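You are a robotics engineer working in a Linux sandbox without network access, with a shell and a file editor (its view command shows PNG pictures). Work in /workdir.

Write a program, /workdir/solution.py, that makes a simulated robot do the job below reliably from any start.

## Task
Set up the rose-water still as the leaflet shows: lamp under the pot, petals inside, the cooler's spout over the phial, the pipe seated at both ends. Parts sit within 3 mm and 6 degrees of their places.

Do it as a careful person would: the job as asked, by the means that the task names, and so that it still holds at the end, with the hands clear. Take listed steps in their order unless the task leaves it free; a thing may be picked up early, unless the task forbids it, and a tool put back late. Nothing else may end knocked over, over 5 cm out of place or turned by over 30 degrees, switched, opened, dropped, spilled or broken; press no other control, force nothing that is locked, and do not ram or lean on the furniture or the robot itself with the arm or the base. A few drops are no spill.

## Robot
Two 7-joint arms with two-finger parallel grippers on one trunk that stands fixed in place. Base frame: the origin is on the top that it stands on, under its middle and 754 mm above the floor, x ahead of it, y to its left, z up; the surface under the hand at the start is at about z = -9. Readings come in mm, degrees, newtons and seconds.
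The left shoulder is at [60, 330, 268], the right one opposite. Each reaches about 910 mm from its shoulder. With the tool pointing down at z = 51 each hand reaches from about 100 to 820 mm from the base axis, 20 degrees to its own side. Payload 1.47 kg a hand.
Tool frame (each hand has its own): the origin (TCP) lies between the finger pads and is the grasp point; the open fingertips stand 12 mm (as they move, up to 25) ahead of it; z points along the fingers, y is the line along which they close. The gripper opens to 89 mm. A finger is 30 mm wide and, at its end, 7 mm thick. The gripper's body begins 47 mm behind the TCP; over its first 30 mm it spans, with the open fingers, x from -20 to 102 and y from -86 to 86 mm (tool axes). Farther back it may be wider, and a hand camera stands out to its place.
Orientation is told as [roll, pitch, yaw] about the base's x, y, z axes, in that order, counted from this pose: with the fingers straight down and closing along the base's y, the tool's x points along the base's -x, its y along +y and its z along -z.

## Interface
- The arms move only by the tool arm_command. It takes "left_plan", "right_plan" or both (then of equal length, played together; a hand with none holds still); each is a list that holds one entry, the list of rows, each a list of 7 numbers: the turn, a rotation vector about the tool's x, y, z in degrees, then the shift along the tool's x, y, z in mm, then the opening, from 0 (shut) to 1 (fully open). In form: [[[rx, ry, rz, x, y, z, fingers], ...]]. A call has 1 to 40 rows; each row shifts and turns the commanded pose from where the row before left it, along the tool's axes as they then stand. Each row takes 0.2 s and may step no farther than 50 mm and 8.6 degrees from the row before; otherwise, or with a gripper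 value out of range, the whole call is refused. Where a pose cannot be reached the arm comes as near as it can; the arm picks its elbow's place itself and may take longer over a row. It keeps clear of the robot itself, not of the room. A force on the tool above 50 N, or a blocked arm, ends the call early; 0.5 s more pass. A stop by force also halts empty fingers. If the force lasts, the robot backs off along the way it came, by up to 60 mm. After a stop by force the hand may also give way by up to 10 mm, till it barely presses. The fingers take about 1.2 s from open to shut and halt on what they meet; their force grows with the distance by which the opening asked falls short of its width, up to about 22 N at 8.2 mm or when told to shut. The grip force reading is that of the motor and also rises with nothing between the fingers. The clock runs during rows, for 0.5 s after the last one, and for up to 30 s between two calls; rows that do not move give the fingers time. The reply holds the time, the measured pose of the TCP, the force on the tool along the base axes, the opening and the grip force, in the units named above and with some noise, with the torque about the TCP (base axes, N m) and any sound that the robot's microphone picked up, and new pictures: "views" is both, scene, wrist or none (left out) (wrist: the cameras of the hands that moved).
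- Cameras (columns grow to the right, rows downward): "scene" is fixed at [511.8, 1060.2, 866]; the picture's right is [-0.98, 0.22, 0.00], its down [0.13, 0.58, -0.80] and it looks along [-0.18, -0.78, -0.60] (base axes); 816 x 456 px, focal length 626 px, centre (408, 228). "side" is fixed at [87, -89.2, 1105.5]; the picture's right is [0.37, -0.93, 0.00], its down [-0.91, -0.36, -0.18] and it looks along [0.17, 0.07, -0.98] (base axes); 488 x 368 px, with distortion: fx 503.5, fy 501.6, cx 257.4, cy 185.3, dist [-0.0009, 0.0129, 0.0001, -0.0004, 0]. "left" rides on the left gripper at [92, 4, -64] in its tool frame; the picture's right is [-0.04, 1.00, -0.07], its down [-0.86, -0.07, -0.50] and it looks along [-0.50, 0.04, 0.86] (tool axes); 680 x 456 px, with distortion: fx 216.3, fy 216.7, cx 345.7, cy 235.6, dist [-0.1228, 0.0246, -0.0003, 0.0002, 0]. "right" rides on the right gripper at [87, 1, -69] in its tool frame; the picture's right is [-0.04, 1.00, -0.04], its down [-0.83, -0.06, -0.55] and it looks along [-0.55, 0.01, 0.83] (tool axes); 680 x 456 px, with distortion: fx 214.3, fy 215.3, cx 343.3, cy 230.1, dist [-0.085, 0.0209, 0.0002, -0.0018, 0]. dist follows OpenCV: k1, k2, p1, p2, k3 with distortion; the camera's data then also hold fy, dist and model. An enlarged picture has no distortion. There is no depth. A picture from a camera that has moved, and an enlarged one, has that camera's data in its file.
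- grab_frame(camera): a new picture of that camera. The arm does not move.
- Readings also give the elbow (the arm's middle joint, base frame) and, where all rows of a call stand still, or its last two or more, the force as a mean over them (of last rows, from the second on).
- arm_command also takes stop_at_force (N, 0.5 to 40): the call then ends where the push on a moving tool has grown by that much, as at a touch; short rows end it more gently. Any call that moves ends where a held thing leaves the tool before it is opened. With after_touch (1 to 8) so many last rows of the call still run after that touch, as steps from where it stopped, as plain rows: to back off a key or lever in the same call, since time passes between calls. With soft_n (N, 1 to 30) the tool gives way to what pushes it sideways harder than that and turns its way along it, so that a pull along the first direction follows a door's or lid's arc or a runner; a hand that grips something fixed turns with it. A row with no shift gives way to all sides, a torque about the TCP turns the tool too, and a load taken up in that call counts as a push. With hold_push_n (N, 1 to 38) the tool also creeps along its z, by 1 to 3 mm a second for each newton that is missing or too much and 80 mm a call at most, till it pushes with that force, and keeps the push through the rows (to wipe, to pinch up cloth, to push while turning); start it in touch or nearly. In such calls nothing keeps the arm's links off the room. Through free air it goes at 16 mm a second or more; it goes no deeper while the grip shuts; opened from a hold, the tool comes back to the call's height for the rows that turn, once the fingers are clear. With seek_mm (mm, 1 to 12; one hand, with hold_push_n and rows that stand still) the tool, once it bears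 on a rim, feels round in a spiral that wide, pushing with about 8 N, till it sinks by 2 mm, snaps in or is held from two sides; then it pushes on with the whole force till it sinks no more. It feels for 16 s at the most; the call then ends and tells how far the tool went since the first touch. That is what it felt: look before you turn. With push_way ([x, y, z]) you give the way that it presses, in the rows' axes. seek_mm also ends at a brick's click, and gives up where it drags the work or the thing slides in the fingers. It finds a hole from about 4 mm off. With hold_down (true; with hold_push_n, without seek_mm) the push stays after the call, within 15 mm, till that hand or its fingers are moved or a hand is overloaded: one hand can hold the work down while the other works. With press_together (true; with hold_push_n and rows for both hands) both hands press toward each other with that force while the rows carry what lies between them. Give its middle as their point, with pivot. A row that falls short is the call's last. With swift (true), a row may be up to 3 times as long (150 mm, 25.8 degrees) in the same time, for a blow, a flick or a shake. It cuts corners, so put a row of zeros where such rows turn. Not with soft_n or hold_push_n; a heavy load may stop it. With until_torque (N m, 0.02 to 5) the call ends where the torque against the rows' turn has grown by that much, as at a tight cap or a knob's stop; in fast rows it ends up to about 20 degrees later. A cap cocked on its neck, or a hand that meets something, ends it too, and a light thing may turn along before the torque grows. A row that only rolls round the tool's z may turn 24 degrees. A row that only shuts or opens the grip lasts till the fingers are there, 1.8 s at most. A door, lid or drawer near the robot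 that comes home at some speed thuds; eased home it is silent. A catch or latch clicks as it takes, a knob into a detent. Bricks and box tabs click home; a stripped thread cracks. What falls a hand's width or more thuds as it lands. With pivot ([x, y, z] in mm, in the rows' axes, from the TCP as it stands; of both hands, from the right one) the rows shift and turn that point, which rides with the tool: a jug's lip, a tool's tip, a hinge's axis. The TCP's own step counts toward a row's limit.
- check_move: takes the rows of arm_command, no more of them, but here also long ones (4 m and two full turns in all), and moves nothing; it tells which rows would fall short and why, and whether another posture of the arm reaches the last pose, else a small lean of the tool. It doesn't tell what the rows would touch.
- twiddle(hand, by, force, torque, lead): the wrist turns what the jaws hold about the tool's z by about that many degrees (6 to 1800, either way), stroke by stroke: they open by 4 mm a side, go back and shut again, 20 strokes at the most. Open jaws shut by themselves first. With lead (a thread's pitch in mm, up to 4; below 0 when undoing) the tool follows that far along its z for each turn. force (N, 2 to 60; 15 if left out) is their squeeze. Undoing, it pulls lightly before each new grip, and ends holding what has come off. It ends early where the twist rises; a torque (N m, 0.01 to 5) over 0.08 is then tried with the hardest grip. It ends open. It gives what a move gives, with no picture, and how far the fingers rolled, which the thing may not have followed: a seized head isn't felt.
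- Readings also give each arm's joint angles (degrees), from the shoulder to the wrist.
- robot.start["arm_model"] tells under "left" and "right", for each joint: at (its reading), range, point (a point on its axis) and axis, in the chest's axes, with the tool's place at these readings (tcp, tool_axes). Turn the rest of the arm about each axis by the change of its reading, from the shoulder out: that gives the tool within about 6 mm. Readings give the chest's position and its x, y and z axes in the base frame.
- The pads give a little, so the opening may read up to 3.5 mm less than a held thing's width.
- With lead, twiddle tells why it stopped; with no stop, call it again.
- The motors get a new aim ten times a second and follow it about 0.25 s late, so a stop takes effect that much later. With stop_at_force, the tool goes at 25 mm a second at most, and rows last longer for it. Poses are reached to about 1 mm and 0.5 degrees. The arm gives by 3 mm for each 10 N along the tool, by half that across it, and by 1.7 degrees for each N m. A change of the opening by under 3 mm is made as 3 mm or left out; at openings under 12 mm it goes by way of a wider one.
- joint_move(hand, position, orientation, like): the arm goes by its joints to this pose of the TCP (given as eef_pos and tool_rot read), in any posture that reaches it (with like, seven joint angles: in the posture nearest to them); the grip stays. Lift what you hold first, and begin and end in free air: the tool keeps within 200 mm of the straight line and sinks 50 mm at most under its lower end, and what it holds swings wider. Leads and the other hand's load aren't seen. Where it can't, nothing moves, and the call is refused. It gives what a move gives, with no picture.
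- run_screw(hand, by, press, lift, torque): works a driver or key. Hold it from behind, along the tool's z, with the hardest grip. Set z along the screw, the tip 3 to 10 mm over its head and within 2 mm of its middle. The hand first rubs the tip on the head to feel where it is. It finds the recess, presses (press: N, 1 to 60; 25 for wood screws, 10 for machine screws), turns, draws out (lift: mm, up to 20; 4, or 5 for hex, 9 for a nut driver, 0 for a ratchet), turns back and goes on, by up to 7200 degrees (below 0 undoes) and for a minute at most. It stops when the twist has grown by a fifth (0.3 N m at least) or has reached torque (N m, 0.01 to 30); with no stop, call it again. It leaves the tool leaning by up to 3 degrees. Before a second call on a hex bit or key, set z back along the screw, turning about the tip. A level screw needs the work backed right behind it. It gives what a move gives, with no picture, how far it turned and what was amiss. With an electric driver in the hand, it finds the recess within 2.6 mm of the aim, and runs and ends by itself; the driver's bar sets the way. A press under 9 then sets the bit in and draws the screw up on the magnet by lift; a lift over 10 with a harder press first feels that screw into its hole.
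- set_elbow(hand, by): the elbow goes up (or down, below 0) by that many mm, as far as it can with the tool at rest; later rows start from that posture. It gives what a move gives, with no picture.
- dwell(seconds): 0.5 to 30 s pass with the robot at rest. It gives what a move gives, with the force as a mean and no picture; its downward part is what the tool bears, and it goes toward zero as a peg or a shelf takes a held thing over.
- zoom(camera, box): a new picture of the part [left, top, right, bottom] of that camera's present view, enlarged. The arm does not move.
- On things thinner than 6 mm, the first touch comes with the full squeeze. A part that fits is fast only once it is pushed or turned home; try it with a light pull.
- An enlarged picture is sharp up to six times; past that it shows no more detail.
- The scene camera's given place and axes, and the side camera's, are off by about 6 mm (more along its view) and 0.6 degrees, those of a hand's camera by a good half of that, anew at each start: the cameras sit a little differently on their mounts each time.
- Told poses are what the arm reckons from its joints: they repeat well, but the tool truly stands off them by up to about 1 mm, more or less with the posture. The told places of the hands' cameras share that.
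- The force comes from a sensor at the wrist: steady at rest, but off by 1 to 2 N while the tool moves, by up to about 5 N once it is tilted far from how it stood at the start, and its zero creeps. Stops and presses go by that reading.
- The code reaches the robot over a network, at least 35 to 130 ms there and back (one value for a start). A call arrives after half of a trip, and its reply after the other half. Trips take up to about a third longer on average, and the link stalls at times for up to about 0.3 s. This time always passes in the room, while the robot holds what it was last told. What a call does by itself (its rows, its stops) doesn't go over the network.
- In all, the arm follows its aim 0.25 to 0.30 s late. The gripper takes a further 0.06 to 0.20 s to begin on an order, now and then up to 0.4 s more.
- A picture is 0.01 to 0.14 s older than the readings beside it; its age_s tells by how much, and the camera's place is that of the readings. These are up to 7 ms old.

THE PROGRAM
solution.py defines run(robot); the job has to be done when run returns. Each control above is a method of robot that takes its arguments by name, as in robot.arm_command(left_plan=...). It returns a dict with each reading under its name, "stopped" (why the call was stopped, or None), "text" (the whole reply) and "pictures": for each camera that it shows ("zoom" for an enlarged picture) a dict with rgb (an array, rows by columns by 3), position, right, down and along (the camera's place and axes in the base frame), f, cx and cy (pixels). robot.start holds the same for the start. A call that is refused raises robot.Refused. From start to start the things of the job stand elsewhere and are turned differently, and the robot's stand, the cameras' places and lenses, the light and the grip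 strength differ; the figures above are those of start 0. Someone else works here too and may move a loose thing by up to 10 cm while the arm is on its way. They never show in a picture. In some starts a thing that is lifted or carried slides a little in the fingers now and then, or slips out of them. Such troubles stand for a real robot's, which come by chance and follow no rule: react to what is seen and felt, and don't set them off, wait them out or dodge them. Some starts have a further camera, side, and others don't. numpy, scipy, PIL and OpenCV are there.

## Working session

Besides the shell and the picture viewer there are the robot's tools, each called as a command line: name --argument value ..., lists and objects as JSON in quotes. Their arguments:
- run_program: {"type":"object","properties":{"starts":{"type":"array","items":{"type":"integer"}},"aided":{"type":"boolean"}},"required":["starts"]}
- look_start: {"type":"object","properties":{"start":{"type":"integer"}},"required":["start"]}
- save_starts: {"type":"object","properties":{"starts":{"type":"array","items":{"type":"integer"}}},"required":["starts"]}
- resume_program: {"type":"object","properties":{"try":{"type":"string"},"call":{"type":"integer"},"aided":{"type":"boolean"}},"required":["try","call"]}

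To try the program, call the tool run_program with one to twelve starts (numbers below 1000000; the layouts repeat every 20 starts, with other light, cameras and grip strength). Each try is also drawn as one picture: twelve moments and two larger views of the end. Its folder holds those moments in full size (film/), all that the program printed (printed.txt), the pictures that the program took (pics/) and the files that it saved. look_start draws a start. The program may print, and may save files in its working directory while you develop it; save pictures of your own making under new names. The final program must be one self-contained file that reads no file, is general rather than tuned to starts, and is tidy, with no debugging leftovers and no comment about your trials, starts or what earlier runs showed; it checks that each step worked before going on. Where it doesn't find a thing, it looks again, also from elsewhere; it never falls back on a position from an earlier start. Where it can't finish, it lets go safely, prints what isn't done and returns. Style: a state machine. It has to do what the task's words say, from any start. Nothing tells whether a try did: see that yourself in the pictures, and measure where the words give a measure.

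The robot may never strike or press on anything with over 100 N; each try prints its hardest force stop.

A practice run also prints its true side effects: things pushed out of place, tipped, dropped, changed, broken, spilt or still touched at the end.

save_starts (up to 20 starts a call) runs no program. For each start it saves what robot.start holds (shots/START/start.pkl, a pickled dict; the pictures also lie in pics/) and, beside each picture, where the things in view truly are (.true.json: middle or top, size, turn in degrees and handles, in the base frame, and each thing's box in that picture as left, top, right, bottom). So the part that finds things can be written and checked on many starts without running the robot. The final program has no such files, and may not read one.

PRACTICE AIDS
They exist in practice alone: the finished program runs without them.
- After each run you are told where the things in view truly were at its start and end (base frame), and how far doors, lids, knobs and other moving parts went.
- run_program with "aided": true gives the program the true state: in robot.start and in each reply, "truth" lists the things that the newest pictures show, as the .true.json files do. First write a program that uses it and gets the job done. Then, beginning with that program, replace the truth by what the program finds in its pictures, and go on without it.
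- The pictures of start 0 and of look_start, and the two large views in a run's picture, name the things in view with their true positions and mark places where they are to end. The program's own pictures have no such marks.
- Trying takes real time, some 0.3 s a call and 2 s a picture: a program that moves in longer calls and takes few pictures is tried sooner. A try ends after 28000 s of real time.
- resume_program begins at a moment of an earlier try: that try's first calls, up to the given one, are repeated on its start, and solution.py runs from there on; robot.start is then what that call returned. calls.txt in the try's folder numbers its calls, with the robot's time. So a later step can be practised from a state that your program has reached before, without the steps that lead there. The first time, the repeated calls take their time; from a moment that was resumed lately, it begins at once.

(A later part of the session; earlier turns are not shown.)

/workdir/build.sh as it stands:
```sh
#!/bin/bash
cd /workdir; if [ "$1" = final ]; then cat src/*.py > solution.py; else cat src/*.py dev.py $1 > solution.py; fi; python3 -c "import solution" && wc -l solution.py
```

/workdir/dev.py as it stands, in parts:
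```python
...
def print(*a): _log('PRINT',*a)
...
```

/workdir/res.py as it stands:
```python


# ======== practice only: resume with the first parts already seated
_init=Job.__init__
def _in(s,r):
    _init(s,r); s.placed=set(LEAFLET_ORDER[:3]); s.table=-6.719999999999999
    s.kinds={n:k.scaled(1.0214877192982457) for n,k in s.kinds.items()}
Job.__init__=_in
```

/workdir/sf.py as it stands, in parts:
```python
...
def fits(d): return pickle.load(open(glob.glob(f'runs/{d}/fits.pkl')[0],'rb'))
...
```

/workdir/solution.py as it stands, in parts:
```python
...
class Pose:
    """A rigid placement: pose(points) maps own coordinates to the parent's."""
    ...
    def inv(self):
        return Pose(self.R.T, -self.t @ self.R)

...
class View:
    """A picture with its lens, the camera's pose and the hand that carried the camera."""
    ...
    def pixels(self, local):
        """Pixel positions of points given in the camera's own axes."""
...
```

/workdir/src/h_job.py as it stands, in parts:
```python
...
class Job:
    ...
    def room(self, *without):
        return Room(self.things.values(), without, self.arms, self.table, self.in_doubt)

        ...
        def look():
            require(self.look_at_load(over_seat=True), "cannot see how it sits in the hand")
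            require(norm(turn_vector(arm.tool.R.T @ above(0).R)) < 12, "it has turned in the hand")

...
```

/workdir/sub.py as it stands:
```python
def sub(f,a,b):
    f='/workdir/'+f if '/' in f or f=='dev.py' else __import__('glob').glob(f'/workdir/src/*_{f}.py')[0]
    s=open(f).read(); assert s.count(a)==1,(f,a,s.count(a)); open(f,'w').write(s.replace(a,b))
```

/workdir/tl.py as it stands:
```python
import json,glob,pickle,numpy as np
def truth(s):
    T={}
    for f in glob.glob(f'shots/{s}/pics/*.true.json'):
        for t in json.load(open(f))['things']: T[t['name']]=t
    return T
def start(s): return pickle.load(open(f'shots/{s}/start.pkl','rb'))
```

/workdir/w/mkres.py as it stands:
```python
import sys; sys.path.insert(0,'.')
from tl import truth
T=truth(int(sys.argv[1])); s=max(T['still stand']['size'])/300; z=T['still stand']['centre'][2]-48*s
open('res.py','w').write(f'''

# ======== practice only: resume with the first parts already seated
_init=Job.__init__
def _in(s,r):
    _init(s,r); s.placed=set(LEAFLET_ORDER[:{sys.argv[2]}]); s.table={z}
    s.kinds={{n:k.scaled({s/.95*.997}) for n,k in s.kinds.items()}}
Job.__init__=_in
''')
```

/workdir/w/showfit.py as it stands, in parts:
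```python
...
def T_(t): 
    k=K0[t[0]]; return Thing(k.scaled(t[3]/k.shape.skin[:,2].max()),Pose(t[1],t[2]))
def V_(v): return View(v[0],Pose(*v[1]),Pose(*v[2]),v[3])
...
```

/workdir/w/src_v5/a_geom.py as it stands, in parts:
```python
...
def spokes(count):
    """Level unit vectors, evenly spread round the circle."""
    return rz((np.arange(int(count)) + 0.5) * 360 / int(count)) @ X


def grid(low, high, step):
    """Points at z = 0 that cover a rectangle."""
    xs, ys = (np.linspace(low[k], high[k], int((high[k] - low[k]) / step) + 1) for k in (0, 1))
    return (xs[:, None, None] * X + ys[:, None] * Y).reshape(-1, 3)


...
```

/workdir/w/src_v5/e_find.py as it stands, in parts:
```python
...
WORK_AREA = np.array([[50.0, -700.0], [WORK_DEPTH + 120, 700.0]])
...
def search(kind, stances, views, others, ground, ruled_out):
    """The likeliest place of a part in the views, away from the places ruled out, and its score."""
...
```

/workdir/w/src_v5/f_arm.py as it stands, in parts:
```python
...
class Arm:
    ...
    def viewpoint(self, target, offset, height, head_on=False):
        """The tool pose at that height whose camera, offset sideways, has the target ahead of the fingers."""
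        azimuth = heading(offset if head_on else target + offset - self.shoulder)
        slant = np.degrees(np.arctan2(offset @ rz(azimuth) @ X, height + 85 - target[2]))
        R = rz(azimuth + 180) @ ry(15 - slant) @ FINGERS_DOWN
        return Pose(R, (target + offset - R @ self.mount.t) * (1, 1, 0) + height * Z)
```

run_program --starts '[300,302,303,305,307,308,310,311]' --aided true

```text
start 300: the program ran to its end; ended at 620 s after 462 calls; force stops 0; side effects: none; picture: runs/064_start300/film.png
truly, at the start (base frame, mm): still stand middle [229.0, -32.0, 36.0], turned 23.0 degrees; spirit lamp middle [215.0, 384.0, 13.0], turned -113.0 degrees; blue phial middle [186.0, -383.0, 25.0], turned 62.0 degrees; copper still pot middle [430.0, 298.0, 48.0], turned 5.0 degrees; petal basket middle [299.0, 215.0, 30.0], turned -140.0 degrees; onion dome middle [373.0, 179.0, 31.0], turned -57.0 degrees; coil cooler middle [283.0, -237.0, 54.0], turned 145.0 degrees; swan-neck pipe middle [421.0, -333.0, 32.0], turned -91.0 degrees; pipe board middle [336.0, -331.0, 8.0], turned -91.0 degrees; still leaflet middle [618.0, -35.0, 114.0], turned -89.0 degrees; pot board middle [357.0, 254.0, -5.0], turned -93.0 degrees
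truly, at the end (base frame, mm): still stand middle [229.0, -32.0, 36.0], turned 23.0 degrees; spirit lamp middle [155.0, -64.0, 26.0], turned 137.0 degrees; blue phial middle [327.0, 9.0, 39.0], turned 84.0 degrees; copper still pot middle [155.0, -63.0, 97.0], turned -48.0 degrees; petal basket middle [155.0, -63.0, 134.0], turned -177.0 degrees; onion dome middle [155.0, -61.0, 167.0], turned -87.0 degrees; coil cooler middle [289.0, -6.0, 130.0], turned 22.0 degrees; swan-neck pipe middle [214.0, -36.0, 206.0], turned 22.0 degrees

start 302: the program ran to its end; ended at 996 s after 699 calls; force stops 0; side effects: none; picture: runs/064_start302/film.png
truly, at the start (base frame, mm): still stand middle [278.0, -35.0, 41.0], turned -174.0 degrees; spirit lamp middle [183.0, 429.0, 22.0], turned 109.0 degrees; blue phial middle [226.0, -277.0, 34.0], turned 113.0 degrees; copper still pot middle [308.0, 490.0, 49.0], turned 12.0 degrees; petal basket middle [234.0, 340.0, 35.0], turned 40.0 degrees; onion dome middle [322.0, 352.0, 36.0], turned -110.0 degrees; coil cooler middle [347.0, -149.0, 59.0], turned 106.0 degrees; swan-neck pipe middle [429.0, -221.0, 37.0], turned -87.0 degrees; still leaflet middle [583.0, 85.0, 119.0], turned -89.0 degrees; pipe board middle [345.0, -226.0, 13.0], turned -87.0 degrees; pot board middle [291.0, 351.0, 0.0], turned -86.0 degrees; small yellow t-shirt middle [548.0, 465.0, 28.0], its own corners (two of the hem, then the upper outer ends) [[626.0, 475.0, -2.0], [555.0, 462.0, -2.0], [491.0, 560.0, -3.0], [608.0, 392.0, -3.0]], the middle of its top edge [462.0, 481.0, 1.0], 20% lying open
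truly, at the end (base frame, mm): still stand middle [278.0, -35.0, 41.0], turned -174.0 degrees; spirit lamp middle [357.0, -27.0, 32.0], turned -4.0 degrees; blue phial middle [173.0, -45.0, 44.0], turned -148.0 degrees; copper still pot middle [357.0, -27.0, 102.0], turned -128.0 degrees; petal basket middle [356.0, -26.0, 139.0], turned -14.0 degrees; onion dome middle [356.0, -26.0, 171.0], turned 111.0 degrees; coil cooler middle [213.0, -41.0, 134.0], turned -174.0 degrees; swan-neck pipe middle [293.0, -32.0, 210.0], turned -174.0 degrees

start 303: the program ran to its end; ended at 671 s after 483 calls; force stops 0; side effects: none; picture: runs/064_start303/film.png
truly, at the start (base frame, mm): still stand middle [236.0, 65.0, 40.0], turned 166.0 degrees; spirit lamp middle [272.0, 514.0, 21.0], turned 85.0 degrees; blue phial middle [303.0, -277.0, 34.0], turned -158.0 degrees; copper still pot middle [379.0, 545.0, 50.0], turned -99.0 degrees; petal basket middle [293.0, 316.0, 35.0], turned -156.0 degrees; onion dome middle [342.0, 335.0, 36.0], turned -131.0 degrees; coil cooler middle [330.0, -179.0, 59.0], turned -65.0 degrees; swan-neck pipe middle [414.0, -182.0, 37.0], turned -84.0 degrees; pipe board middle [327.0, -191.0, 12.0], turned -84.0 degrees; still leaflet middle [587.0, 92.0, 121.0], turned -93.0 degrees; pot board middle [304.0, 420.0, -2.0], turned -91.0 degrees
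truly, at the end (base frame, mm): still stand middle [236.0, 65.0, 40.0], turned 166.0 degrees; spirit lamp middle [316.0, 46.0, 31.0], turned -35.0 degrees; blue phial middle [130.0, 91.0, 43.0], turned -172.0 degrees; copper still pot middle [316.0, 46.0, 104.0], turned 129.0 degrees; petal basket middle [316.0, 45.0, 142.0], turned 146.0 degrees; onion dome middle [315.0, 46.0, 176.0], turned 151.0 degrees; coil cooler middle [170.0, 82.0, 138.0], turned 165.0 degrees; swan-neck pipe middle [251.0, 62.0, 216.0], turned 166.0 degrees

start 305: the program ran to its end; ended at 675 s after 502 calls; force stops 0; side effects: none; picture: runs/064_start305/film.png
truly, at the start (base frame, mm): still stand middle [321.0, 4.0, 37.0], turned 156.0 degrees; spirit lamp middle [219.0, 417.0, 19.0], turned -142.0 degrees; blue phial middle [303.0, -307.0, 31.0], turned 60.0 degrees; copper still pot middle [440.0, 415.0, 50.0], turned 90.0 degrees; petal basket middle [246.0, 295.0, 32.0], turned -144.0 degrees; onion dome middle [362.0, 282.0, 33.0], turned -11.0 degrees; coil cooler middle [332.0, -204.0, 56.0], turned -26.0 degrees; swan-neck pipe middle [398.0, -238.0, 34.0], turned -98.0 degrees; pipe board middle [314.0, -226.0, 10.0], turned -98.0 degrees; still leaflet middle [613.0, 38.0, 116.0], turned -90.0 degrees
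truly, at the end (base frame, mm): still stand middle [321.0, 4.0, 37.0], turned 156.0 degrees; spirit lamp middle [394.0, -29.0, 28.0], turned 134.0 degrees; blue phial middle [226.0, 48.0, 40.0], turned 172.0 degrees; copper still pot middle [394.0, -29.0, 99.0], turned 49.0 degrees; petal basket middle [393.0, -28.0, 135.0], turned 177.0 degrees; onion dome middle [393.0, -29.0, 168.0], turned -44.0 degrees; coil cooler middle [262.0, 31.0, 131.0], turned 155.0 degrees; swan-neck pipe middle [336.0, -3.0, 207.0], turned 156.0 degrees

start 307: the program ran to its end; ended at 1370 s after 787 calls; force stops 0; side effects: none; picture: runs/064_start307/film.png
truly, at the start (base frame, mm): still stand middle [291.0, 122.0, 43.0], turned -143.0 degrees; spirit lamp middle [264.0, 516.0, 25.0], turned 141.0 degrees; blue phial middle [204.0, -261.0, 37.0], turned 165.0 degrees; copper still pot middle [415.0, 451.0, 56.0], turned 2.0 degrees; petal basket middle [216.0, 330.0, 38.0], turned 44.0 degrees; onion dome middle [264.0, 430.0, 39.0], turned 30.0 degrees; coil cooler middle [326.0, -130.0, 61.0], turned 65.0 degrees; swan-neck pipe middle [406.0, -190.0, 40.0], turned -92.0 degrees; still leaflet middle [586.0, 171.0, 123.0], turned -90.0 degrees; pipe board middle [322.0, -187.0, 16.0], turned -92.0 degrees; pot board middle [325.0, 421.0, 3.0], turned -92.0 degrees; small yellow t-shirt middle [600.0, 490.0, 30.0], its own corners (two of the hem, then the upper outer ends) [[679.0, 491.0, 0.0], [606.0, 486.0, 0.0], [555.0, 591.0, 0.0], [651.0, 411.0, 0.0]], the middle of its top edge [517.0, 517.0, 4.0], 20% lying open
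truly, at the end (base frame, mm): still stand middle [291.0, 122.0, 43.0], turned -143.0 degrees; spirit lamp middle [356.0, 169.0, 34.0], turned 52.0 degrees; blue phial middle [208.0, 59.0, 46.0], turned -158.0 degrees; copper still pot middle [355.0, 169.0, 104.0], turned -38.0 degrees; petal basket middle [355.0, 169.0, 141.0], turned 5.0 degrees; onion dome middle [18.0, 431.0, 23.0], turned 129.0 degrees; coil cooler middle [326.0, -130.0, 61.0], turned 65.0 degrees; swan-neck pipe middle [406.0, -190.0, 40.0], turned -92.0 degrees

start 308: the program ran to its end; ended at 648 s after 468 calls; force stops 0; side effects: none; picture: runs/064_start308/film.png
truly, at the start (base frame, mm): still stand middle [272.0, 41.0, 46.0], turned -128.0 degrees; spirit lamp middle [232.0, 412.0, 28.0], turned 128.0 degrees; blue phial middle [242.0, -404.0, 32.0], turned 121.0 degrees; copper still pot middle [352.0, 400.0, 59.0], turned -152.0 degrees; petal basket middle [248.0, 310.0, 41.0], turned -145.0 degrees; onion dome middle [342.0, 265.0, 42.0], turned 88.0 degrees; coil cooler middle [277.0, -225.0, 65.0], turned 114.0 degrees; swan-neck pipe middle [358.0, -250.0, 42.0], turned -89.0 degrees; still leaflet middle [572.0, 64.0, 132.0], turned -95.0 degrees; pipe board middle [271.0, -252.0, 18.0], turned -89.0 degrees; small yellow t-shirt middle [587.0, 393.0, 32.0], its own corners (two of the hem, then the upper outer ends) [[666.0, 393.0, 1.0], [593.0, 389.0, 1.0], [544.0, 495.0, 1.0], [637.0, 313.0, 1.0]], the middle of its top edge [505.0, 421.0, 5.0], 20% lying open; pot board middle [316.0, 342.0, 4.0], turned -87.0 degrees
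truly, at the end (base frame, mm): still stand middle [272.0, 41.0, 46.0], turned -128.0 degrees; spirit lamp middle [324.0, 106.0, 36.0], turned 114.0 degrees; blue phial middle [205.0, -44.0, 49.0], turned 16.0 degrees; copper still pot middle [323.0, 106.0, 109.0], turned 170.0 degrees; petal basket middle [324.0, 106.0, 147.0], turned 173.0 degrees; onion dome middle [322.0, 107.0, 181.0], turned 36.0 degrees; coil cooler middle [232.0, -11.0, 142.0], turned -129.0 degrees; swan-neck pipe middle [283.0, 55.0, 221.0], turned -127.0 degrees

start 310: the program ran to its end; ended at 785 s after 546 calls; force stops 0; side effects: none; picture: runs/064_start310/film.png
truly, at the start (base frame, mm): still stand middle [362.0, 17.0, 44.0], turned 106.0 degrees; spirit lamp middle [259.0, 412.0, 26.0], turned 52.0 degrees; blue phial middle [202.0, -344.0, 37.0], turned 176.0 degrees; copper still pot middle [407.0, 404.0, 56.0], turned -80.0 degrees; petal basket middle [242.0, 301.0, 38.0], turned 76.0 degrees; onion dome middle [359.0, 282.0, 39.0], turned 106.0 degrees; coil cooler middle [284.0, -205.0, 62.0], turned -87.0 degrees; swan-neck pipe middle [382.0, -277.0, 40.0], turned -92.0 degrees; still leaflet middle [584.0, -31.0, 124.0], turned -96.0 degrees; pot board middle [342.0, 337.0, 3.0], turned -97.0 degrees; small yellow t-shirt middle [600.0, 374.0, 31.0], its own corners (two of the hem, then the upper outer ends) [[679.0, 374.0, 1.0], [606.0, 370.0, 1.0], [556.0, 476.0, 0.0], [650.0, 294.0, 0.0]], the middle of its top edge [517.0, 402.0, 4.0], 20% lying open; pipe board middle [297.0, -275.0, 16.0], turned -92.0 degrees
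truly, at the end (base frame, mm): still stand middle [362.0, 17.0, 44.0], turned 106.0 degrees; spirit lamp middle [384.0, -60.0, 34.0], turned -38.0 degrees; blue phial middle [333.0, 118.0, 47.0], turned -62.0 degrees; copper still pot middle [384.0, -60.0, 105.0], turned 176.0 degrees; petal basket middle [383.0, -60.0, 141.0], turned -85.0 degrees; onion dome middle [384.0, -60.0, 174.0], turned 72.0 degrees; coil cooler middle [343.0, 78.0, 137.0], turned 108.0 degrees; swan-neck pipe middle [366.0, 0.0, 213.0], turned 106.0 degrees

start 311: the program ran to its end; ended at 683 s after 486 calls; force stops 0; side effects: none; picture: runs/064_start311/film.png
truly, at the start (base frame, mm): still stand middle [336.0, 88.0, 45.0], turned -156.0 degrees; spirit lamp middle [217.0, 466.0, 26.0], turned 38.0 degrees; blue phial middle [275.0, -370.0, 31.0], turned 82.0 degrees; copper still pot middle [402.0, 463.0, 58.0], turned 127.0 degrees; petal basket middle [234.0, 323.0, 39.0], turned 1.0 degrees; onion dome middle [392.0, 296.0, 40.0], turned -92.0 degrees; coil cooler middle [347.0, -171.0, 64.0], turned -46.0 degrees; swan-neck pipe middle [451.0, -192.0, 41.0], turned -83.0 degrees; still leaflet middle [628.0, 136.0, 124.0], turned -86.0 degrees; pipe board middle [365.0, -203.0, 17.0], turned -83.0 degrees; pot board middle [338.0, 387.0, 3.0], turned -94.0 degrees; small yellow t-shirt middle [603.0, 453.0, 31.0], its own corners (two of the hem, then the upper outer ends) [[683.0, 459.0, 1.0], [610.0, 450.0, 1.0], [552.0, 551.0, 0.0], [660.0, 377.0, 0.0]], the middle of its top edge [519.0, 475.0, 4.0], 20% lying open
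truly, at the end (base frame, mm): still stand middle [336.0, 88.0, 45.0], turned -156.0 degrees; spirit lamp middle [411.0, 121.0, 35.0], turned 30.0 degrees; blue phial middle [238.0, 44.0, 48.0], turned 136.0 degrees; copper still pot middle [411.0, 122.0, 108.0], turned 76.0 degrees; petal basket middle [411.0, 120.0, 146.0], turned 125.0 degrees; onion dome middle [411.0, 121.0, 179.0], turned -133.0 degrees; coil cooler middle [275.0, 60.0, 141.0], turned -155.0 degrees; swan-neck pipe middle [351.0, 94.0, 219.0], turned -156.0 degrees
```

```bash
cd /workdir && for d in runs/064*; do echo "## $d"; grep -E "^PRINT|VERDICT|CRASH|  DROP|MAKE_ROOM|PUSH_FREE|PUT_DOWN" $d/log.txt | grep -v -E "is set up|DROPPED" | sed -E 's/ real=.*//' | cut -c1-130 | head -16; grep -A12 "  DROP " $d/log.txt | grep TRUTH | sed -E 's/ size.*//; s/\.0//g'; echo "cannot follow: $(grep -c 'cannot follow' $d/log.txt)"; done
```

```text
## runs/064_start300
  DROP lamp [176.8  292.54  35.78]
  DROP dome [176.79 335.02  56.3 ]
VERDICT lamp:1.0/0 phial:0.7/0 pot:0.2/1 basket:0.2/1 dome:2.1/1 cooler:1.0/1 pipe:2.4/1 OK t=620.3
  TRUTH spirit lamp [215, 384, 13] -> [176, 293, 9] yaw 174 tilt 0
  TRUTH onion dome [373, 179, 31] -> [185, 334, 23] yaw -34 tilt 0
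cannot follow: 0
## runs/064_start302
  DROP phial [ 172.12 -393.13   51.56]
PRINT phial: it is no longer where it was
PRINT phial: cannot find: phial
== MAKE_ROOM phial t=376.7
== PUSH_FREE phial t=376.7
== PUT_DOWN phial t=451.7
  DROP dome [116.66 222.22  61.22]
PRINT dome: it is no longer where it was
PRINT dome: cannot find: dome
VERDICT lamp:1.0/0 phial:0.7/0 pot:0.7/2 basket:2.1/2 dome:2.0/2 cooler:1.0/0 pipe:2.0/0 OK t=996.3
  TRUTH blue phial [226, -277, 34] -> [131, -401, 15] yaw 100 tilt 90
  TRUTH onion dome [322, 352, 36] -> [13, 162, 20] yaw 119 tilt 111
cannot follow: 14
## runs/064_start303
  DROP phial [  97.34 -459.93   56.81]
  DROP dome [176.99 337.52  61.32]
PRINT cooler: the carry was stopped in row 21 (right hand): the held thing left the tool; the commanded pose is now the measured o
PRINT cooler: it has left the hand
VERDICT lamp:1.5/0 phial:0.7/0 pot:1.3/1 basket:1.2/1 dome:2.1/1 cooler:1.9/1 pipe:1.9/0 OK t=671.0
  TRUTH blue phial [303, -277, 34] -> [95, -441, 26] yaw 111 tilt 0
  TRUTH onion dome [342, 335, 36] -> [169, 347, 36] yaw -150 tilt 0
cannot follow: 0
## runs/064_start305
  DROP phial [ 182.9  -303.37   54.29]
PRINT phial: it is no longer where it was
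  DROP dome [161.95 391.37  55.98]
VERDICT lamp:0.9/0 phial:1.2/0 pot:1.4/1 basket:1.4/1 dome:1.5/1 cooler:0.9/1 pipe:0.8/0 OK t=674.9
  TRUTH blue phial [303, -307, 31] -> [160, -304, 28] yaw 48 tilt 21
  TRUTH onion dome [362, 282, 33] -> [167, 407, 25] yaw 40 tilt 0
cannot follow: 19
## runs/064_start307
  DROP lamp [166.91 389.09  49.87]
  DROP dome [110.89 456.41  57.72]
PRINT dome: it is no longer where it was
PRINT dome: cannot find: dome
PRINT dome: cannot find: dome
PRINT dome: cannot find: dome
PRINT dome: cannot find: dome
PRINT dome: cannot find: dome
PRINT dome: cannot find: dome
PRINT dome: cannot find: dome
PRINT dome: cannot find: dome
PRINT dome: cannot find: dome
PRINT dome: cannot find: dome
PRINT dome: cannot find: dome
PRINT dome: no hand gets a view of it
PRINT dome: no hand gets a view of it
  TRUTH spirit lamp [264, 516, 25] -> [169, 390, 17] yaw 131 tilt 0
  TRUTH onion dome [267, 431, 39] -> [18, 431, 23] yaw 129 tilt 111
cannot follow: 0
## runs/064_start308
  DROP phial [  71.83 -214.42   61.41]
  DROP dome [ 50.75 453.19  66.12]
PRINT dome: the stand seems to have moved
VERDICT lamp:0.9/0 phial:0.8/0 pot:0.7/1 basket:1.0/1 dome:2.2/1 cooler:1.3/1 pipe:0.9/1 OK t=648.3
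  TRUTH blue phial [242, -404, 32] -> [70, -229, 32] yaw -125 tilt 0
  TRUTH onion dome [342, 265, 42] -> [41, 445, 33] yaw -179 tilt 0
cannot follow: 0
## runs/064_start310
PRINT pot: it does not seem to sit in its place
  DROP basket [180.06 362.86  53.92]
PRINT basket: it is no longer where it was
  DROP dome [ 89.64 426.05  62.36]
VERDICT lamp:0.6/0 phial:0.8/0 pot:0.9/1 basket:1.4/1 dome:1.0/1 cooler:1.2/2 pipe:1.4/0 OK t=784.6
  TRUTH petal basket [242, 301, 38] -> [153, 396, 25] yaw 99 tilt 76
  TRUTH onion dome [359, 282, 39] -> [84, 444, 31] yaw -168 tilt 0
cannot follow: 0
## runs/064_start311
  DROP basket [188.18 316.63  57.37]
== PUT_DOWN cooler t=458.0
  DROP cooler [178.14 294.44  93.38]
VERDICT lamp:0.6/0 phial:1.0/0 pot:0.8/1 basket:1.9/1 dome:0.9/1 cooler:1.1/1 pipe:1.0/0 OK t=683.0
  TRUTH petal basket [234, 323, 39] -> [171, 292, 25] yaw -20 tilt 76
  TRUTH pot board [338, 387, 3] -> [341, 387, 3] yaw -93 tilt 0
  TRUTH coil cooler [347, -171, 64] -> [177, 298, 56] yaw -58 tilt 0
cannot follow: 0
```

```bash
cd /workdir && grep -n "def table_top" -A26 src/e_find.py; grep -n "WORK_AREA" src/*.py; awk '/  DROP dome/{p=1} p' runs/064_start307/log.txt | grep -E "search|== SURVEY" | cut -c1-110 | head -40; cat w/showfit.py | head -30
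```

```text
100:def table_top(views, height):
101-    """Points on the bare table, known by the colour that is commonest in its middle."""
102-    spots = grid(*WORK_AREA, 15) + height * Z
103-    patches = spots[:, None] + 12 * spokes(8)
104-    bare = np.zeros(len(spots), bool)
105-    for view in views:
106-        hues = np.stack([c[view.lookup(patches)] for c in view.colours[:2]], -1)
107-        seen = view.frames(patches).all(1) & view.shows(spots)
108-        central = hues[seen & (np.abs(spots[:, 1]) < 500)].mean(1)
109-        if len(central):
110-            commonest = central[cKDTree(central).query_ball_point(central, 0.08, return_length=True).argmax()]
111-            bare |= seen & (norm(hues - commonest) < 0.1).all(1)
112-    return spots[bare]
113-
114-
115-def guesses(kind, stances, view, ground):
116-    """Poses on the ground, in any of the stances and turned any way, that suit colours and edges; best first."""
117-    skin, core = kind.shape.skin, core_points(kind)
118-    middle = (skin.min(0) + skin.max(0)) / 2
119-    radius = norm(skin - middle).max()
120-    slack = np.clip(radius / 22, 2, 6)
121-    spots = ground(1.4 * slack)
122-    spots = spots[view.frames(spots + 30 * Z)]
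123-    reach = 2 * round(slack * view.focal[0] / view.camera.t[2]) + 1
124-    edges = np.array([cv2.dilate(m, np.ones((reach, reach))) for m in view.edge_maps])
125-    tint = kind.tint(*view.colours)
126-    found = []
src/e_find.py:6:WORK_AREA = np.array([[50.0, -700.0], [WORK_DEPTH + 120, 700.0]])
src/e_find.py:102:    spots = grid(*WORK_AREA, 15) + height * Z
src/h_job.py:451:        area = np.vstack([bare + 30 * way for way in spokes(4)] + [grid(*WORK_AREA * (1, 0.6), 99)])
  search#105 dome 1 0.00 None 0.1s
  search#106 dome 1 0.00 None 0.0s
  search#107 dome 3 0.11 (array([ 61.87, 461.02,  33.91]), 122.1, -146) 0.5s
== SURVEY dome t=411.1 real=585
  search#112 dome 1 0.32 (array([527.72, 126.4 ,  30.72]), 5.2, 0) 3.0s
  search#113 dome 1 0.40 (array([526.7 , 119.14,  31.69]), 18.6, 149) 4.2s
  search#114 dome 3 0.39 (array([532.7 ,  91.12,  30.57]), 89.9, -28) 29.5s
  search#116 dome 1 0.31 (array([531.72, 110.87,  31.59]), 10.5, 0) 0.3s
  search#117 dome 1 0.31 (array([523.03, 118.4 ,  37.85]), 16.0, -120) 0.5s
  search#118 dome 3 0.31 (array([532.29, 115.32,  33.15]), 119.4, 154) 1.3s
  search#120 dome 1 0.00 None 0.1s
  search#121 dome 1 0.22 (array([391.25, 195.55,  46.46]), 15.4, 120) 0.2s
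  search#122 dome 3 0.18 (array([308.23, 140.65,  41.98]), 88.8, 12) 1.4s
  search#123 dome 1 0.24 (array([388.4 , 203.24, 172.61]), 3.6, 0) 0.2s
  search#124 dome 1 0.27 (array([392.64, 200.61, 176.47]), 14.9, 120) 0.5s
  search#125 dome 3 0.28 (array([371.13, 137.55, 168.27]), 90.9, -91) 1.2s
== SURVEY dome t=485.2 real=694
  search#129 dome 1 0.44 (array([ 102.06, -511.76,   32.22]), 2.7, 0) 1.3s
  search#130 dome 1 0.44 (array([ 104.47, -511.07,   34.48]), 12.7, -120) 3.5s
  search#131 dome 3 0.44 (array([ 416.11, -512.5 ,   31.23]), 122.2, -8) 28.5s
  search#133 dome 1 0.21 (array([ 139.91, -541.87,   31.15]), 1.4, 0) 0.4s
  search#134 dome 1 0.22 (array([ 140.43, -541.42,   35.36]), 21.9, -150) 0.5s
  search#135 dome 3 0.29 (array([ 137.34, -548.54,   32.65]), 108.5, 86) 1.5s
  search#137 dome 1 0.00 None 0.1s
  search#138 dome 1 0.30 (array([391.53, 197.03,  47.73]), 13.4, 30) 0.3s
  search#139 dome 3 0.32 (array([397.2 , 178.06,  42.37]), 124.4, 129) 1.4s
  search#140 dome 1 0.23 (array([317.34, 141.01, 174.23]), 3.5, 0) 0.2s
  search#141 dome 1 0.28 (array([390.96, 203.61, 174.83]), 12.7, 150) 0.5s
  search#142 dome 3 0.29 (array([360.59, 190.26, 166.86]), 127.0, -17) 1.5s
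== SURVEY dome t=561.5 real=803
  search#147 dome 1 0.38 (array([ 138.83, -513.97,   32.31]), 4.2, 0) 1.4s
  search#148 dome 1 0.41 (array([ 142.37, -512.22,   36.44]), 12.1, -120) 3.6s
  search#149 dome 3 0.47 (array([ 168.07, -510.6 ,   30.16]), 109.0, -180) 25.5s
  search#151 dome 1 0.22 (array([ 154.75, -541.22,   29.66]), 2.0, 0) 0.6s
  search#152 dome 1 0.22 (array([ 154.24, -545.73,   35.38]), 17.5, -180) 0.5s
  search#153 dome 3 0.32 (array([ 160.79, -555.37,   28.41]), 112.1, 79) 1.4s
  search#155 dome 1 0.00 None 0.1s
  search#156 dome 1 0.35 (array([320.65, 141.91,  45.59]), 13.3, -90) 0.2s
  search#157 dome 3 0.22 (array([301.56, 169.47,  41.03]), 91.0, 112) 1.2s
  search#158 dome 1 0.27 (array([406.25, 159.64, 172.99]), 3.4, 0) 0.2s
import sys; sys.path.insert(0,'.')
from lib import *
K0={k.name:k for k in still_kinds()}
def T_(t): 
    k=K0[t[0]]; return Thing(k.scaled(t[3]/k.shape.skin[:,2].max()),Pose(t[1],t[2]))
def V_(v): return View(v[0],Pose(*v[1]),Pose(*v[2]),v[3])
if __name__=='__main__':
    ims=[]
    for arg in sys.argv[1:]:
        run,ns=arg.split(':'); F=pickle.load(open(f'runs/{run}/fits.pkl','rb'))
        for n in map(int,ns.split(',')):
            f=F[n]
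            for v in f[2][:2]:
                V=V_(v); th=T_(f[1]) if f[1] else None
                im=draw(V,th.kind.shape,th.pose) if th else V.rgb[...,::-1].copy(); im=cv2.resize(im,(420,282)); cv2.putText(im,f'{run[-3:]}#{n} {f[-1]:.2f}',(3,14),0,.5,(0,255,255),1); ims.append(im)
    while len(ims)%4: ims.append(ims[0]*0)
    cv2.imwrite('w/a.png',np.vstack([np.hstack(ims[i:i+4]) for i in range(0,len(ims),4)]))
```

```bash
cd /workdir && python3 - <<'E'
import pickle,cv2,numpy as np,sys
sys.path.insert(0,'.')
import solution as S
F=pickle.load(open('runs/064_start307/fits.pkl','rb'))
ims=[]
for n in (114,131,149):
    for v in F[n][2]:
        V=S.View(v[0],S.Pose(*v[1]),S.Pose(*v[2]),v[3])
        if V.camera.t[1]<0: continue
        im=v[0]['rgb'][...,::-1].copy(); p=V.pixels(V.camera.inv(np.array([[18.,431,23]])))[0]
        cv2.circle(im,(int(p[0]),int(p[1])),25,(0,255,0),2); ims.append(cv2.resize(im,(510,342))); sys.stdout.write(f'{p}\n')
cv2.imwrite('w/a.png',np.vstack([np.hstack(ims[i::2]) for i in range(2)]))
E
```

```text
[336.04 390.16]
[317.6 385.5]
[316.38 367.71]
[288.42 344.94]
[318.47 408.52]
[290.43 436.76]
```

View /workdir/w/a.png

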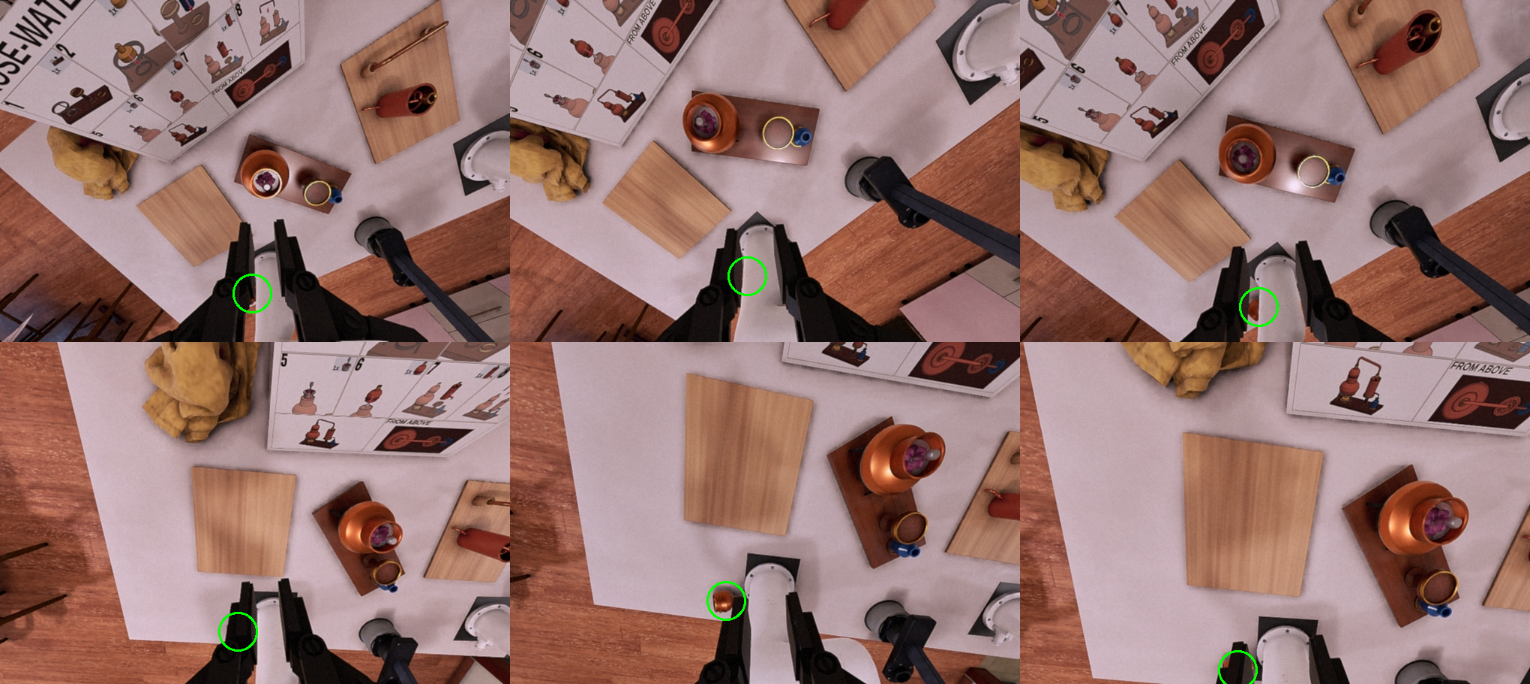

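```bash
cd /workdir && python3 - <<'E'
from sub import sub
sub('job','''SWEEPS = ((310, (210, 250)), (400, (300, 330)), (250, (260, 300)))    # distance ahead, half of what is framed
''','''SWEEPS = ((350, 310, (210, 250)), (440, 400, (300, 330)),       # how far ahead the camera and what it frames are,
          (290, 250, (260, 300)), (290, 90, (180, 300)))        # and half of the frame's size
''')
sub('job','''        (x, half), views = next(self.sweeps), []
''','''        (camera_x, x, half), views = next(self.sweeps), []
        frame, areas = grid(np.negative(half), half, 100), [grid(*WORK_AREA * (1, 0.6), 99)]
''')
sub('job','''arm.viewpoint(middle, 40 * X, max(360, self.room().travel_height))):
                views.append(arm.look(middle + grid(np.negative(half), half, 100)))
''','''arm.viewpoint(middle, (camera_x - x) * X, max(360, self.room().travel_height))):
                views.append(arm.look(middle + frame))
                areas.append(middle + 0.55 * frame)
''')
sub('job','''        area = np.vstack([bare + 30 * way for way in spokes(4)] + [grid(*WORK_AREA * (1, 0.6), 99)])
''','''        area = np.vstack(areas + [bare + 30 * way for way in spokes(4)])
''')
E
python3 w/mkres.py 7 4 && ./build.sh res.py; grep -E "^== |DROP" runs/064_start307/log.txt | grep -A4 "DROP dome"; awk '$2>360 && $2<400' runs/064_start307/calls.txt | tr '\n' ';'
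```

```text
2047 solution.py
  DROP dome [110.89 456.41  57.72]
PRINT dome: DROPPED
== RECOVER dome t=385.1 real=557
== INSPECT dome t=388.1 real=559
== CHOOSE dome t=394.8 real=567
264 361.4 s arm_command;265 362.9 s joint_move;266 364.0 s dwell;267 364.0 s check_move;268 365.8 s arm_command;269 365.8 s check_move;270 365.9 s zoom;271 366.0 s zoom;272 369.0 s arm_command;273 369.1 s zoom;274 370.3 s arm_command;275 372.1 s arm_command;276 373.9 s arm_command;277 373.9 s zoom;278 374.4 s check_move;279 374.5 s check_move;280 377.9 s arm_command;281 377.9 s check_move;282 379.9 s arm_command;283 381.5 s arm_command;284 383.1 s arm_command;285 385.1 s arm_command;286 386.7 s arm_command;287 386.7 s check_move;288 388.1 s arm_command;289 390.6 s joint_move;290 391.6 s dwell;291 391.6 s zoom;292 393.8 s joint_move;293 394.8 s dwell;294 394.9 s zoom;295 397.5 s joint_move;296 398.7 s dwell;297 398.7 s zoom;
```

resume_program --try "064_start307" --call 291 --aided true

```text
start 307: the program ran to its end; ended at 1698 s after 625 calls; force stops 0; side effects: none; picture: runs/065_start307/film.png
truly, at the start (base frame, mm): still stand middle [291.0, 122.0, 43.0], turned -143.0 degrees; spirit lamp middle [264.0, 516.0, 25.0], turned 141.0 degrees; blue phial middle [204.0, -261.0, 37.0], turned 165.0 degrees; copper still pot middle [415.0, 451.0, 56.0], turned 2.0 degrees; petal basket middle [216.0, 330.0, 38.0], turned 44.0 degrees; onion dome middle [264.0, 430.0, 39.0], turned 30.0 degrees; coil cooler middle [326.0, -130.0, 61.0], turned 65.0 degrees; swan-neck pipe middle [406.0, -190.0, 40.0], turned -92.0 degrees; still leaflet middle [586.0, 171.0, 123.0], turned -90.0 degrees; pipe board middle [322.0, -187.0, 16.0], turned -92.0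 degrees; pot board middle [325.0, 421.0, 3.0], turned -92.0 degrees; small yellow t-shirt middle [600.0, 490.0, 30.0], its own corners (two of the hem, then the upper outer ends) [[679.0, 491.0, 0.0], [606.0, 486.0, 0.0], [555.0, 591.0, 0.0], [651.0, 411.0, 0.0]], the middle of its top edge [517.0, 517.0, 4.0], 20% lying open
truly, at the end (base frame, mm): still stand middle [291.0, 122.0, 43.0], turned -143.0 degrees; spirit lamp middle [356.0, 169.0, 34.0], turned 52.0 degrees; blue phial middle [208.0, 59.0, 46.0], turned -158.0 degrees; copper still pot middle [355.0, 169.0, 104.0], turned -38.0 degrees; petal basket middle [355.0, 169.0, 141.0], turned 5.0 degrees; onion dome middle [18.0, 431.0, 23.0], turned 129.0 degrees; coil cooler middle [326.0, -130.0, 61.0], turned 65.0 degrees; swan-neck pipe middle [406.0, -190.0, 40.0], turned -92.0 degrees
```

```bash
cd /workdir && grep -E "search.* dome|fit#.* dome|== |PRINT|FAILED|cannot" runs/065_start307/log.txt | grep -v -E "CHOOSE|INSPECT|RECOVER" | awk '/== SURVEY/{n++} n>=4 && n<=5' | cut -c1-150 | head -40; grep PRINT runs/065_start307/log.txt | uniq -c | cut -c1-100
```

```text
== SURVEY dome t=670.9 real=770
  search#50 dome 1 0.37 (array([ 105.47, -508.84,   30.32]), 3.4, 0) 1.3s
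  search#51 dome 1 0.36 (array([ 361.15, -509.04,   39.08]), 13.2, 150) 2.5s
  search#52 dome 3 0.44 (array([ 115.58, -528.34,   31.22]), 119.2, -171) 19.1s
  fit#53 dome 2 q 0.28 dx [-0.52  1.66 -1.56 -0.26  0.76 -0.72] [ 0.   -0.07  0.08  0.09] at [  90.88 -527.27   39.2 ] tilt 119.9 
  search#54 dome 1 0.24 (array([ 107.86, -574.02,   34.08]), 2.0, 0) 0.6s
  search#55 dome 1 0.26 (array([ 114.82, -580.6 ,   36.76]), 15.5, 0) 0.7s
  search#56 dome 3 0.33 (array([  95.58, -559.53,   31.35]), 113.1, 86) 2.1s
  fit#57 dome 2 q 0.29 dx [-0.67  0.28  1.07  0.55 -1.12  0.01] [ 0.   -0.08 -0.06 -0.02] at [354.97 169.87 141.33] tilt 1.0 
  search#58 dome 1 0.00 None 0.1s
  search#59 dome 1 0.22 (array([348.79, 125.99,  49.94]), 14.2, -120) 0.3s
  search#60 dome 3 0.36 (array([331.7 , 130.62,  42.91]), 118.4, -34) 1.6s
  search#61 dome 1 0.24 (array([353.72, 133.33, 171.88]), 4.4, 0) 0.3s
  search#62 dome 1 0.26 (array([347.84, 122.91, 175.65]), 15.7, 150) 0.6s
  search#63 dome 3 0.29 (array([348.96, 153.03, 166.57]), 110.1, -126) 1.6s
PRINT dome: cannot find: dome
== SURVEY dome t=742.1 real=865
  search#67 dome 1 0.36 (array([ 214.55, -514.92,   33.67]), 3.2, 0) 1.8s
  search#68 dome 1 0.39 (array([ 213.62, -514.46,   36.67]), 16.9, 30) 4.1s
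  search#69 dome 3 0.47 (array([ 217.23, -513.61,   33.57]), 116.8, -163) 32.7s
  fit#70 dome 2 q 0.19 dx [-2.74  0.73  1.76  0.53 -0.97 -0.18] [ 0.    0.12 -0.09 -0.02] at [ 191.83 -518.95   43.42] tilt 115.7 
  search#71 dome 1 0.21 (array([ 198.66, -564.11,   33.26]), 2.7, 0) 0.3s
  search#72 dome 1 0.23 (array([ 227.69, -555.29,   34.28]), 16.4, 0) 0.6s
  search#73 dome 3 0.31 (array([ 249.62, -552.75,   30.43]), 109.0, 86) 1.5s
  fit#74 dome 2 q 0.34 dx [ 0.32 -0.7  -0.38 -0.23  0.57  0.  ] [ 0.    0.56 -0.14  0.01] at [355.31 169.83 139.94] tilt 0.8 
  search#75 dome 1 0.00 None 0.2s
  search#76 dome 1 0.26 (array([358.07, 122.63,  46.01]), 15.6, -30) 0.3s
  search#77 dome 3 0.29 (array([347.04, 126.74,  42.44]), 126.3, 43) 2.0s
  search#78 dome 1 0.21 (array([354.34, 153.8 , 171.29]), 3.8, 0) 0.3s
  search#79 dome 1 0.24 (array([356.51, 177.83, 176.1 ]), 13.6, 60) 0.7s
  search#80 dome 3 0.31 (array([346.23, 171.9 , 170.09]), 121.8, 51) 1.6s
PRINT dome: cannot find: dome
      1 PRINT stand: cannot find: dome
     14 PRINT dome: cannot find: dome
      3 PRINT dome: no hand gets a view of it
      1 PRINT Not done, not in place: dome, cooler, pipe.
```

```bash
cd /workdir && ./build.sh final && sed -n 115,160p src/e_find.py; cat > w/trear.py <<'E'
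import pickle,cv2,numpy as np,sys
sys.path.insert(0,'/workdir'); sys.path.insert(0,'/workdir/w')
from showfit import *
F=pickle.load(open('runs/065_start307/fits.pkl','rb'))
f=F[52]; V=[V_(v) for v in f[2]]; ims=[]
for v in V[:4]:
    im=v.rgb[...,::-1].copy(); p=v.pixels(v.camera.inv(np.array([[18.,431,23]])))[0]
    cv2.circle(im,(int(p[0]),int(p[1])),30,(0,255,0),1); ims.append(im)
cv2.imwrite('w/a.png',np.vstack([np.hstack(ims[:2]),np.hstack(ims[2:])]))
k=T_(f[0]).kind; O=[T_(o) for o in f[3]]
th,s=search(k,k.lying,V,O,lambda st:grid((-10,400),(50,460),st)+3*Z,())
print(s,th and th.middle)
E
python3 w/trear.py
```

```text
1924 solution.py
def guesses(kind, stances, view, ground):
    """Poses on the ground, in any of the stances and turned any way, that suit colours and edges; best first."""
    skin, core = kind.shape.skin, core_points(kind)
    middle = (skin.min(0) + skin.max(0)) / 2
    radius = norm(skin - middle).max()
    slack = np.clip(radius / 22, 2, 6)
    spots = ground(1.4 * slack)
    spots = spots[view.frames(spots + 30 * Z)]
    reach = 2 * round(slack * view.focal[0] / view.camera.t[2]) + 1
    edges = np.array([cv2.dilate(m, np.ones((reach, reach))) for m in view.edge_maps])
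    tint = kind.tint(*view.colours)
    found = []
    for stance in stances:
        lever = radius * (norm(stance[:2, 2]) if kind.round else 1)
        for R in rz(np.linspace(0, 360, int(2.5 * lever / slack) + 1, endpoint=False)) @ stance:
            feet = spots - R @ middle * (1, 1, 0) - (skin @ R[2]).min() * Z
            feet = feet[tint[view.lookup(feet[:, None] + core[:3] @ R.T)].mean(1) > 0.25]
            tiles = (feet[:, :2] // 140) @ (1, 100)
            for tile in np.unique(tiles):
                near = feet[tiles == tile]
                pose = Pose(R, near.mean(0))
                points, tangents, weights = kind.shape.outline(pose.inv(view.camera.t), 72)
                way = view.project(pose(points + tangents)) - view.project(pose(points))
                direction = np.round(heading(way.T) / 22.5 + 4).astype(int) % 8
                for some, keep in ((np.s_[::4], 100), (np.s_[:], 1)):
                    rows, columns = view.lookup(near[:, None] + points[some] @ R.T)
                    colour = tint[view.lookup(near[:, None] + core[some] @ R.T)].mean(1)
                    score = edges[direction[some], rows, columns] @ weights[some] / weights.sum() * np.sqrt(colour)
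                    near = near[np.argsort(-score)[:keep]]
                found.append((score.max(), Pose(R, near[0])))
    chosen = []
    for _, pose in sorted(found, key=lambda pair: -pair[0]):
        if all(norm(pose(core) - other(core)).mean() > 0.35 * radius for other in chosen):
            chosen.append(pose)
            yield Thing(kind, pose)


def in_plain_view(thing, views, others):
    """The largest share of a thing that any of the views has a clear line to."""
    return max(unhidden(view, others)(thing.points[::5]).mean() for view in views)


def search(kind, stances, views, others, ground, ruled_out):
    """The likeliest place of a part in the views, away from the places ruled out, and its score."""
    def possible(thing):
        return (in_plain_view(thing, [view], others) > 0.6 and not any(map(thing.overlaps, others))
0.3428002595901489 [ 15.29 435.41  24.08]
```

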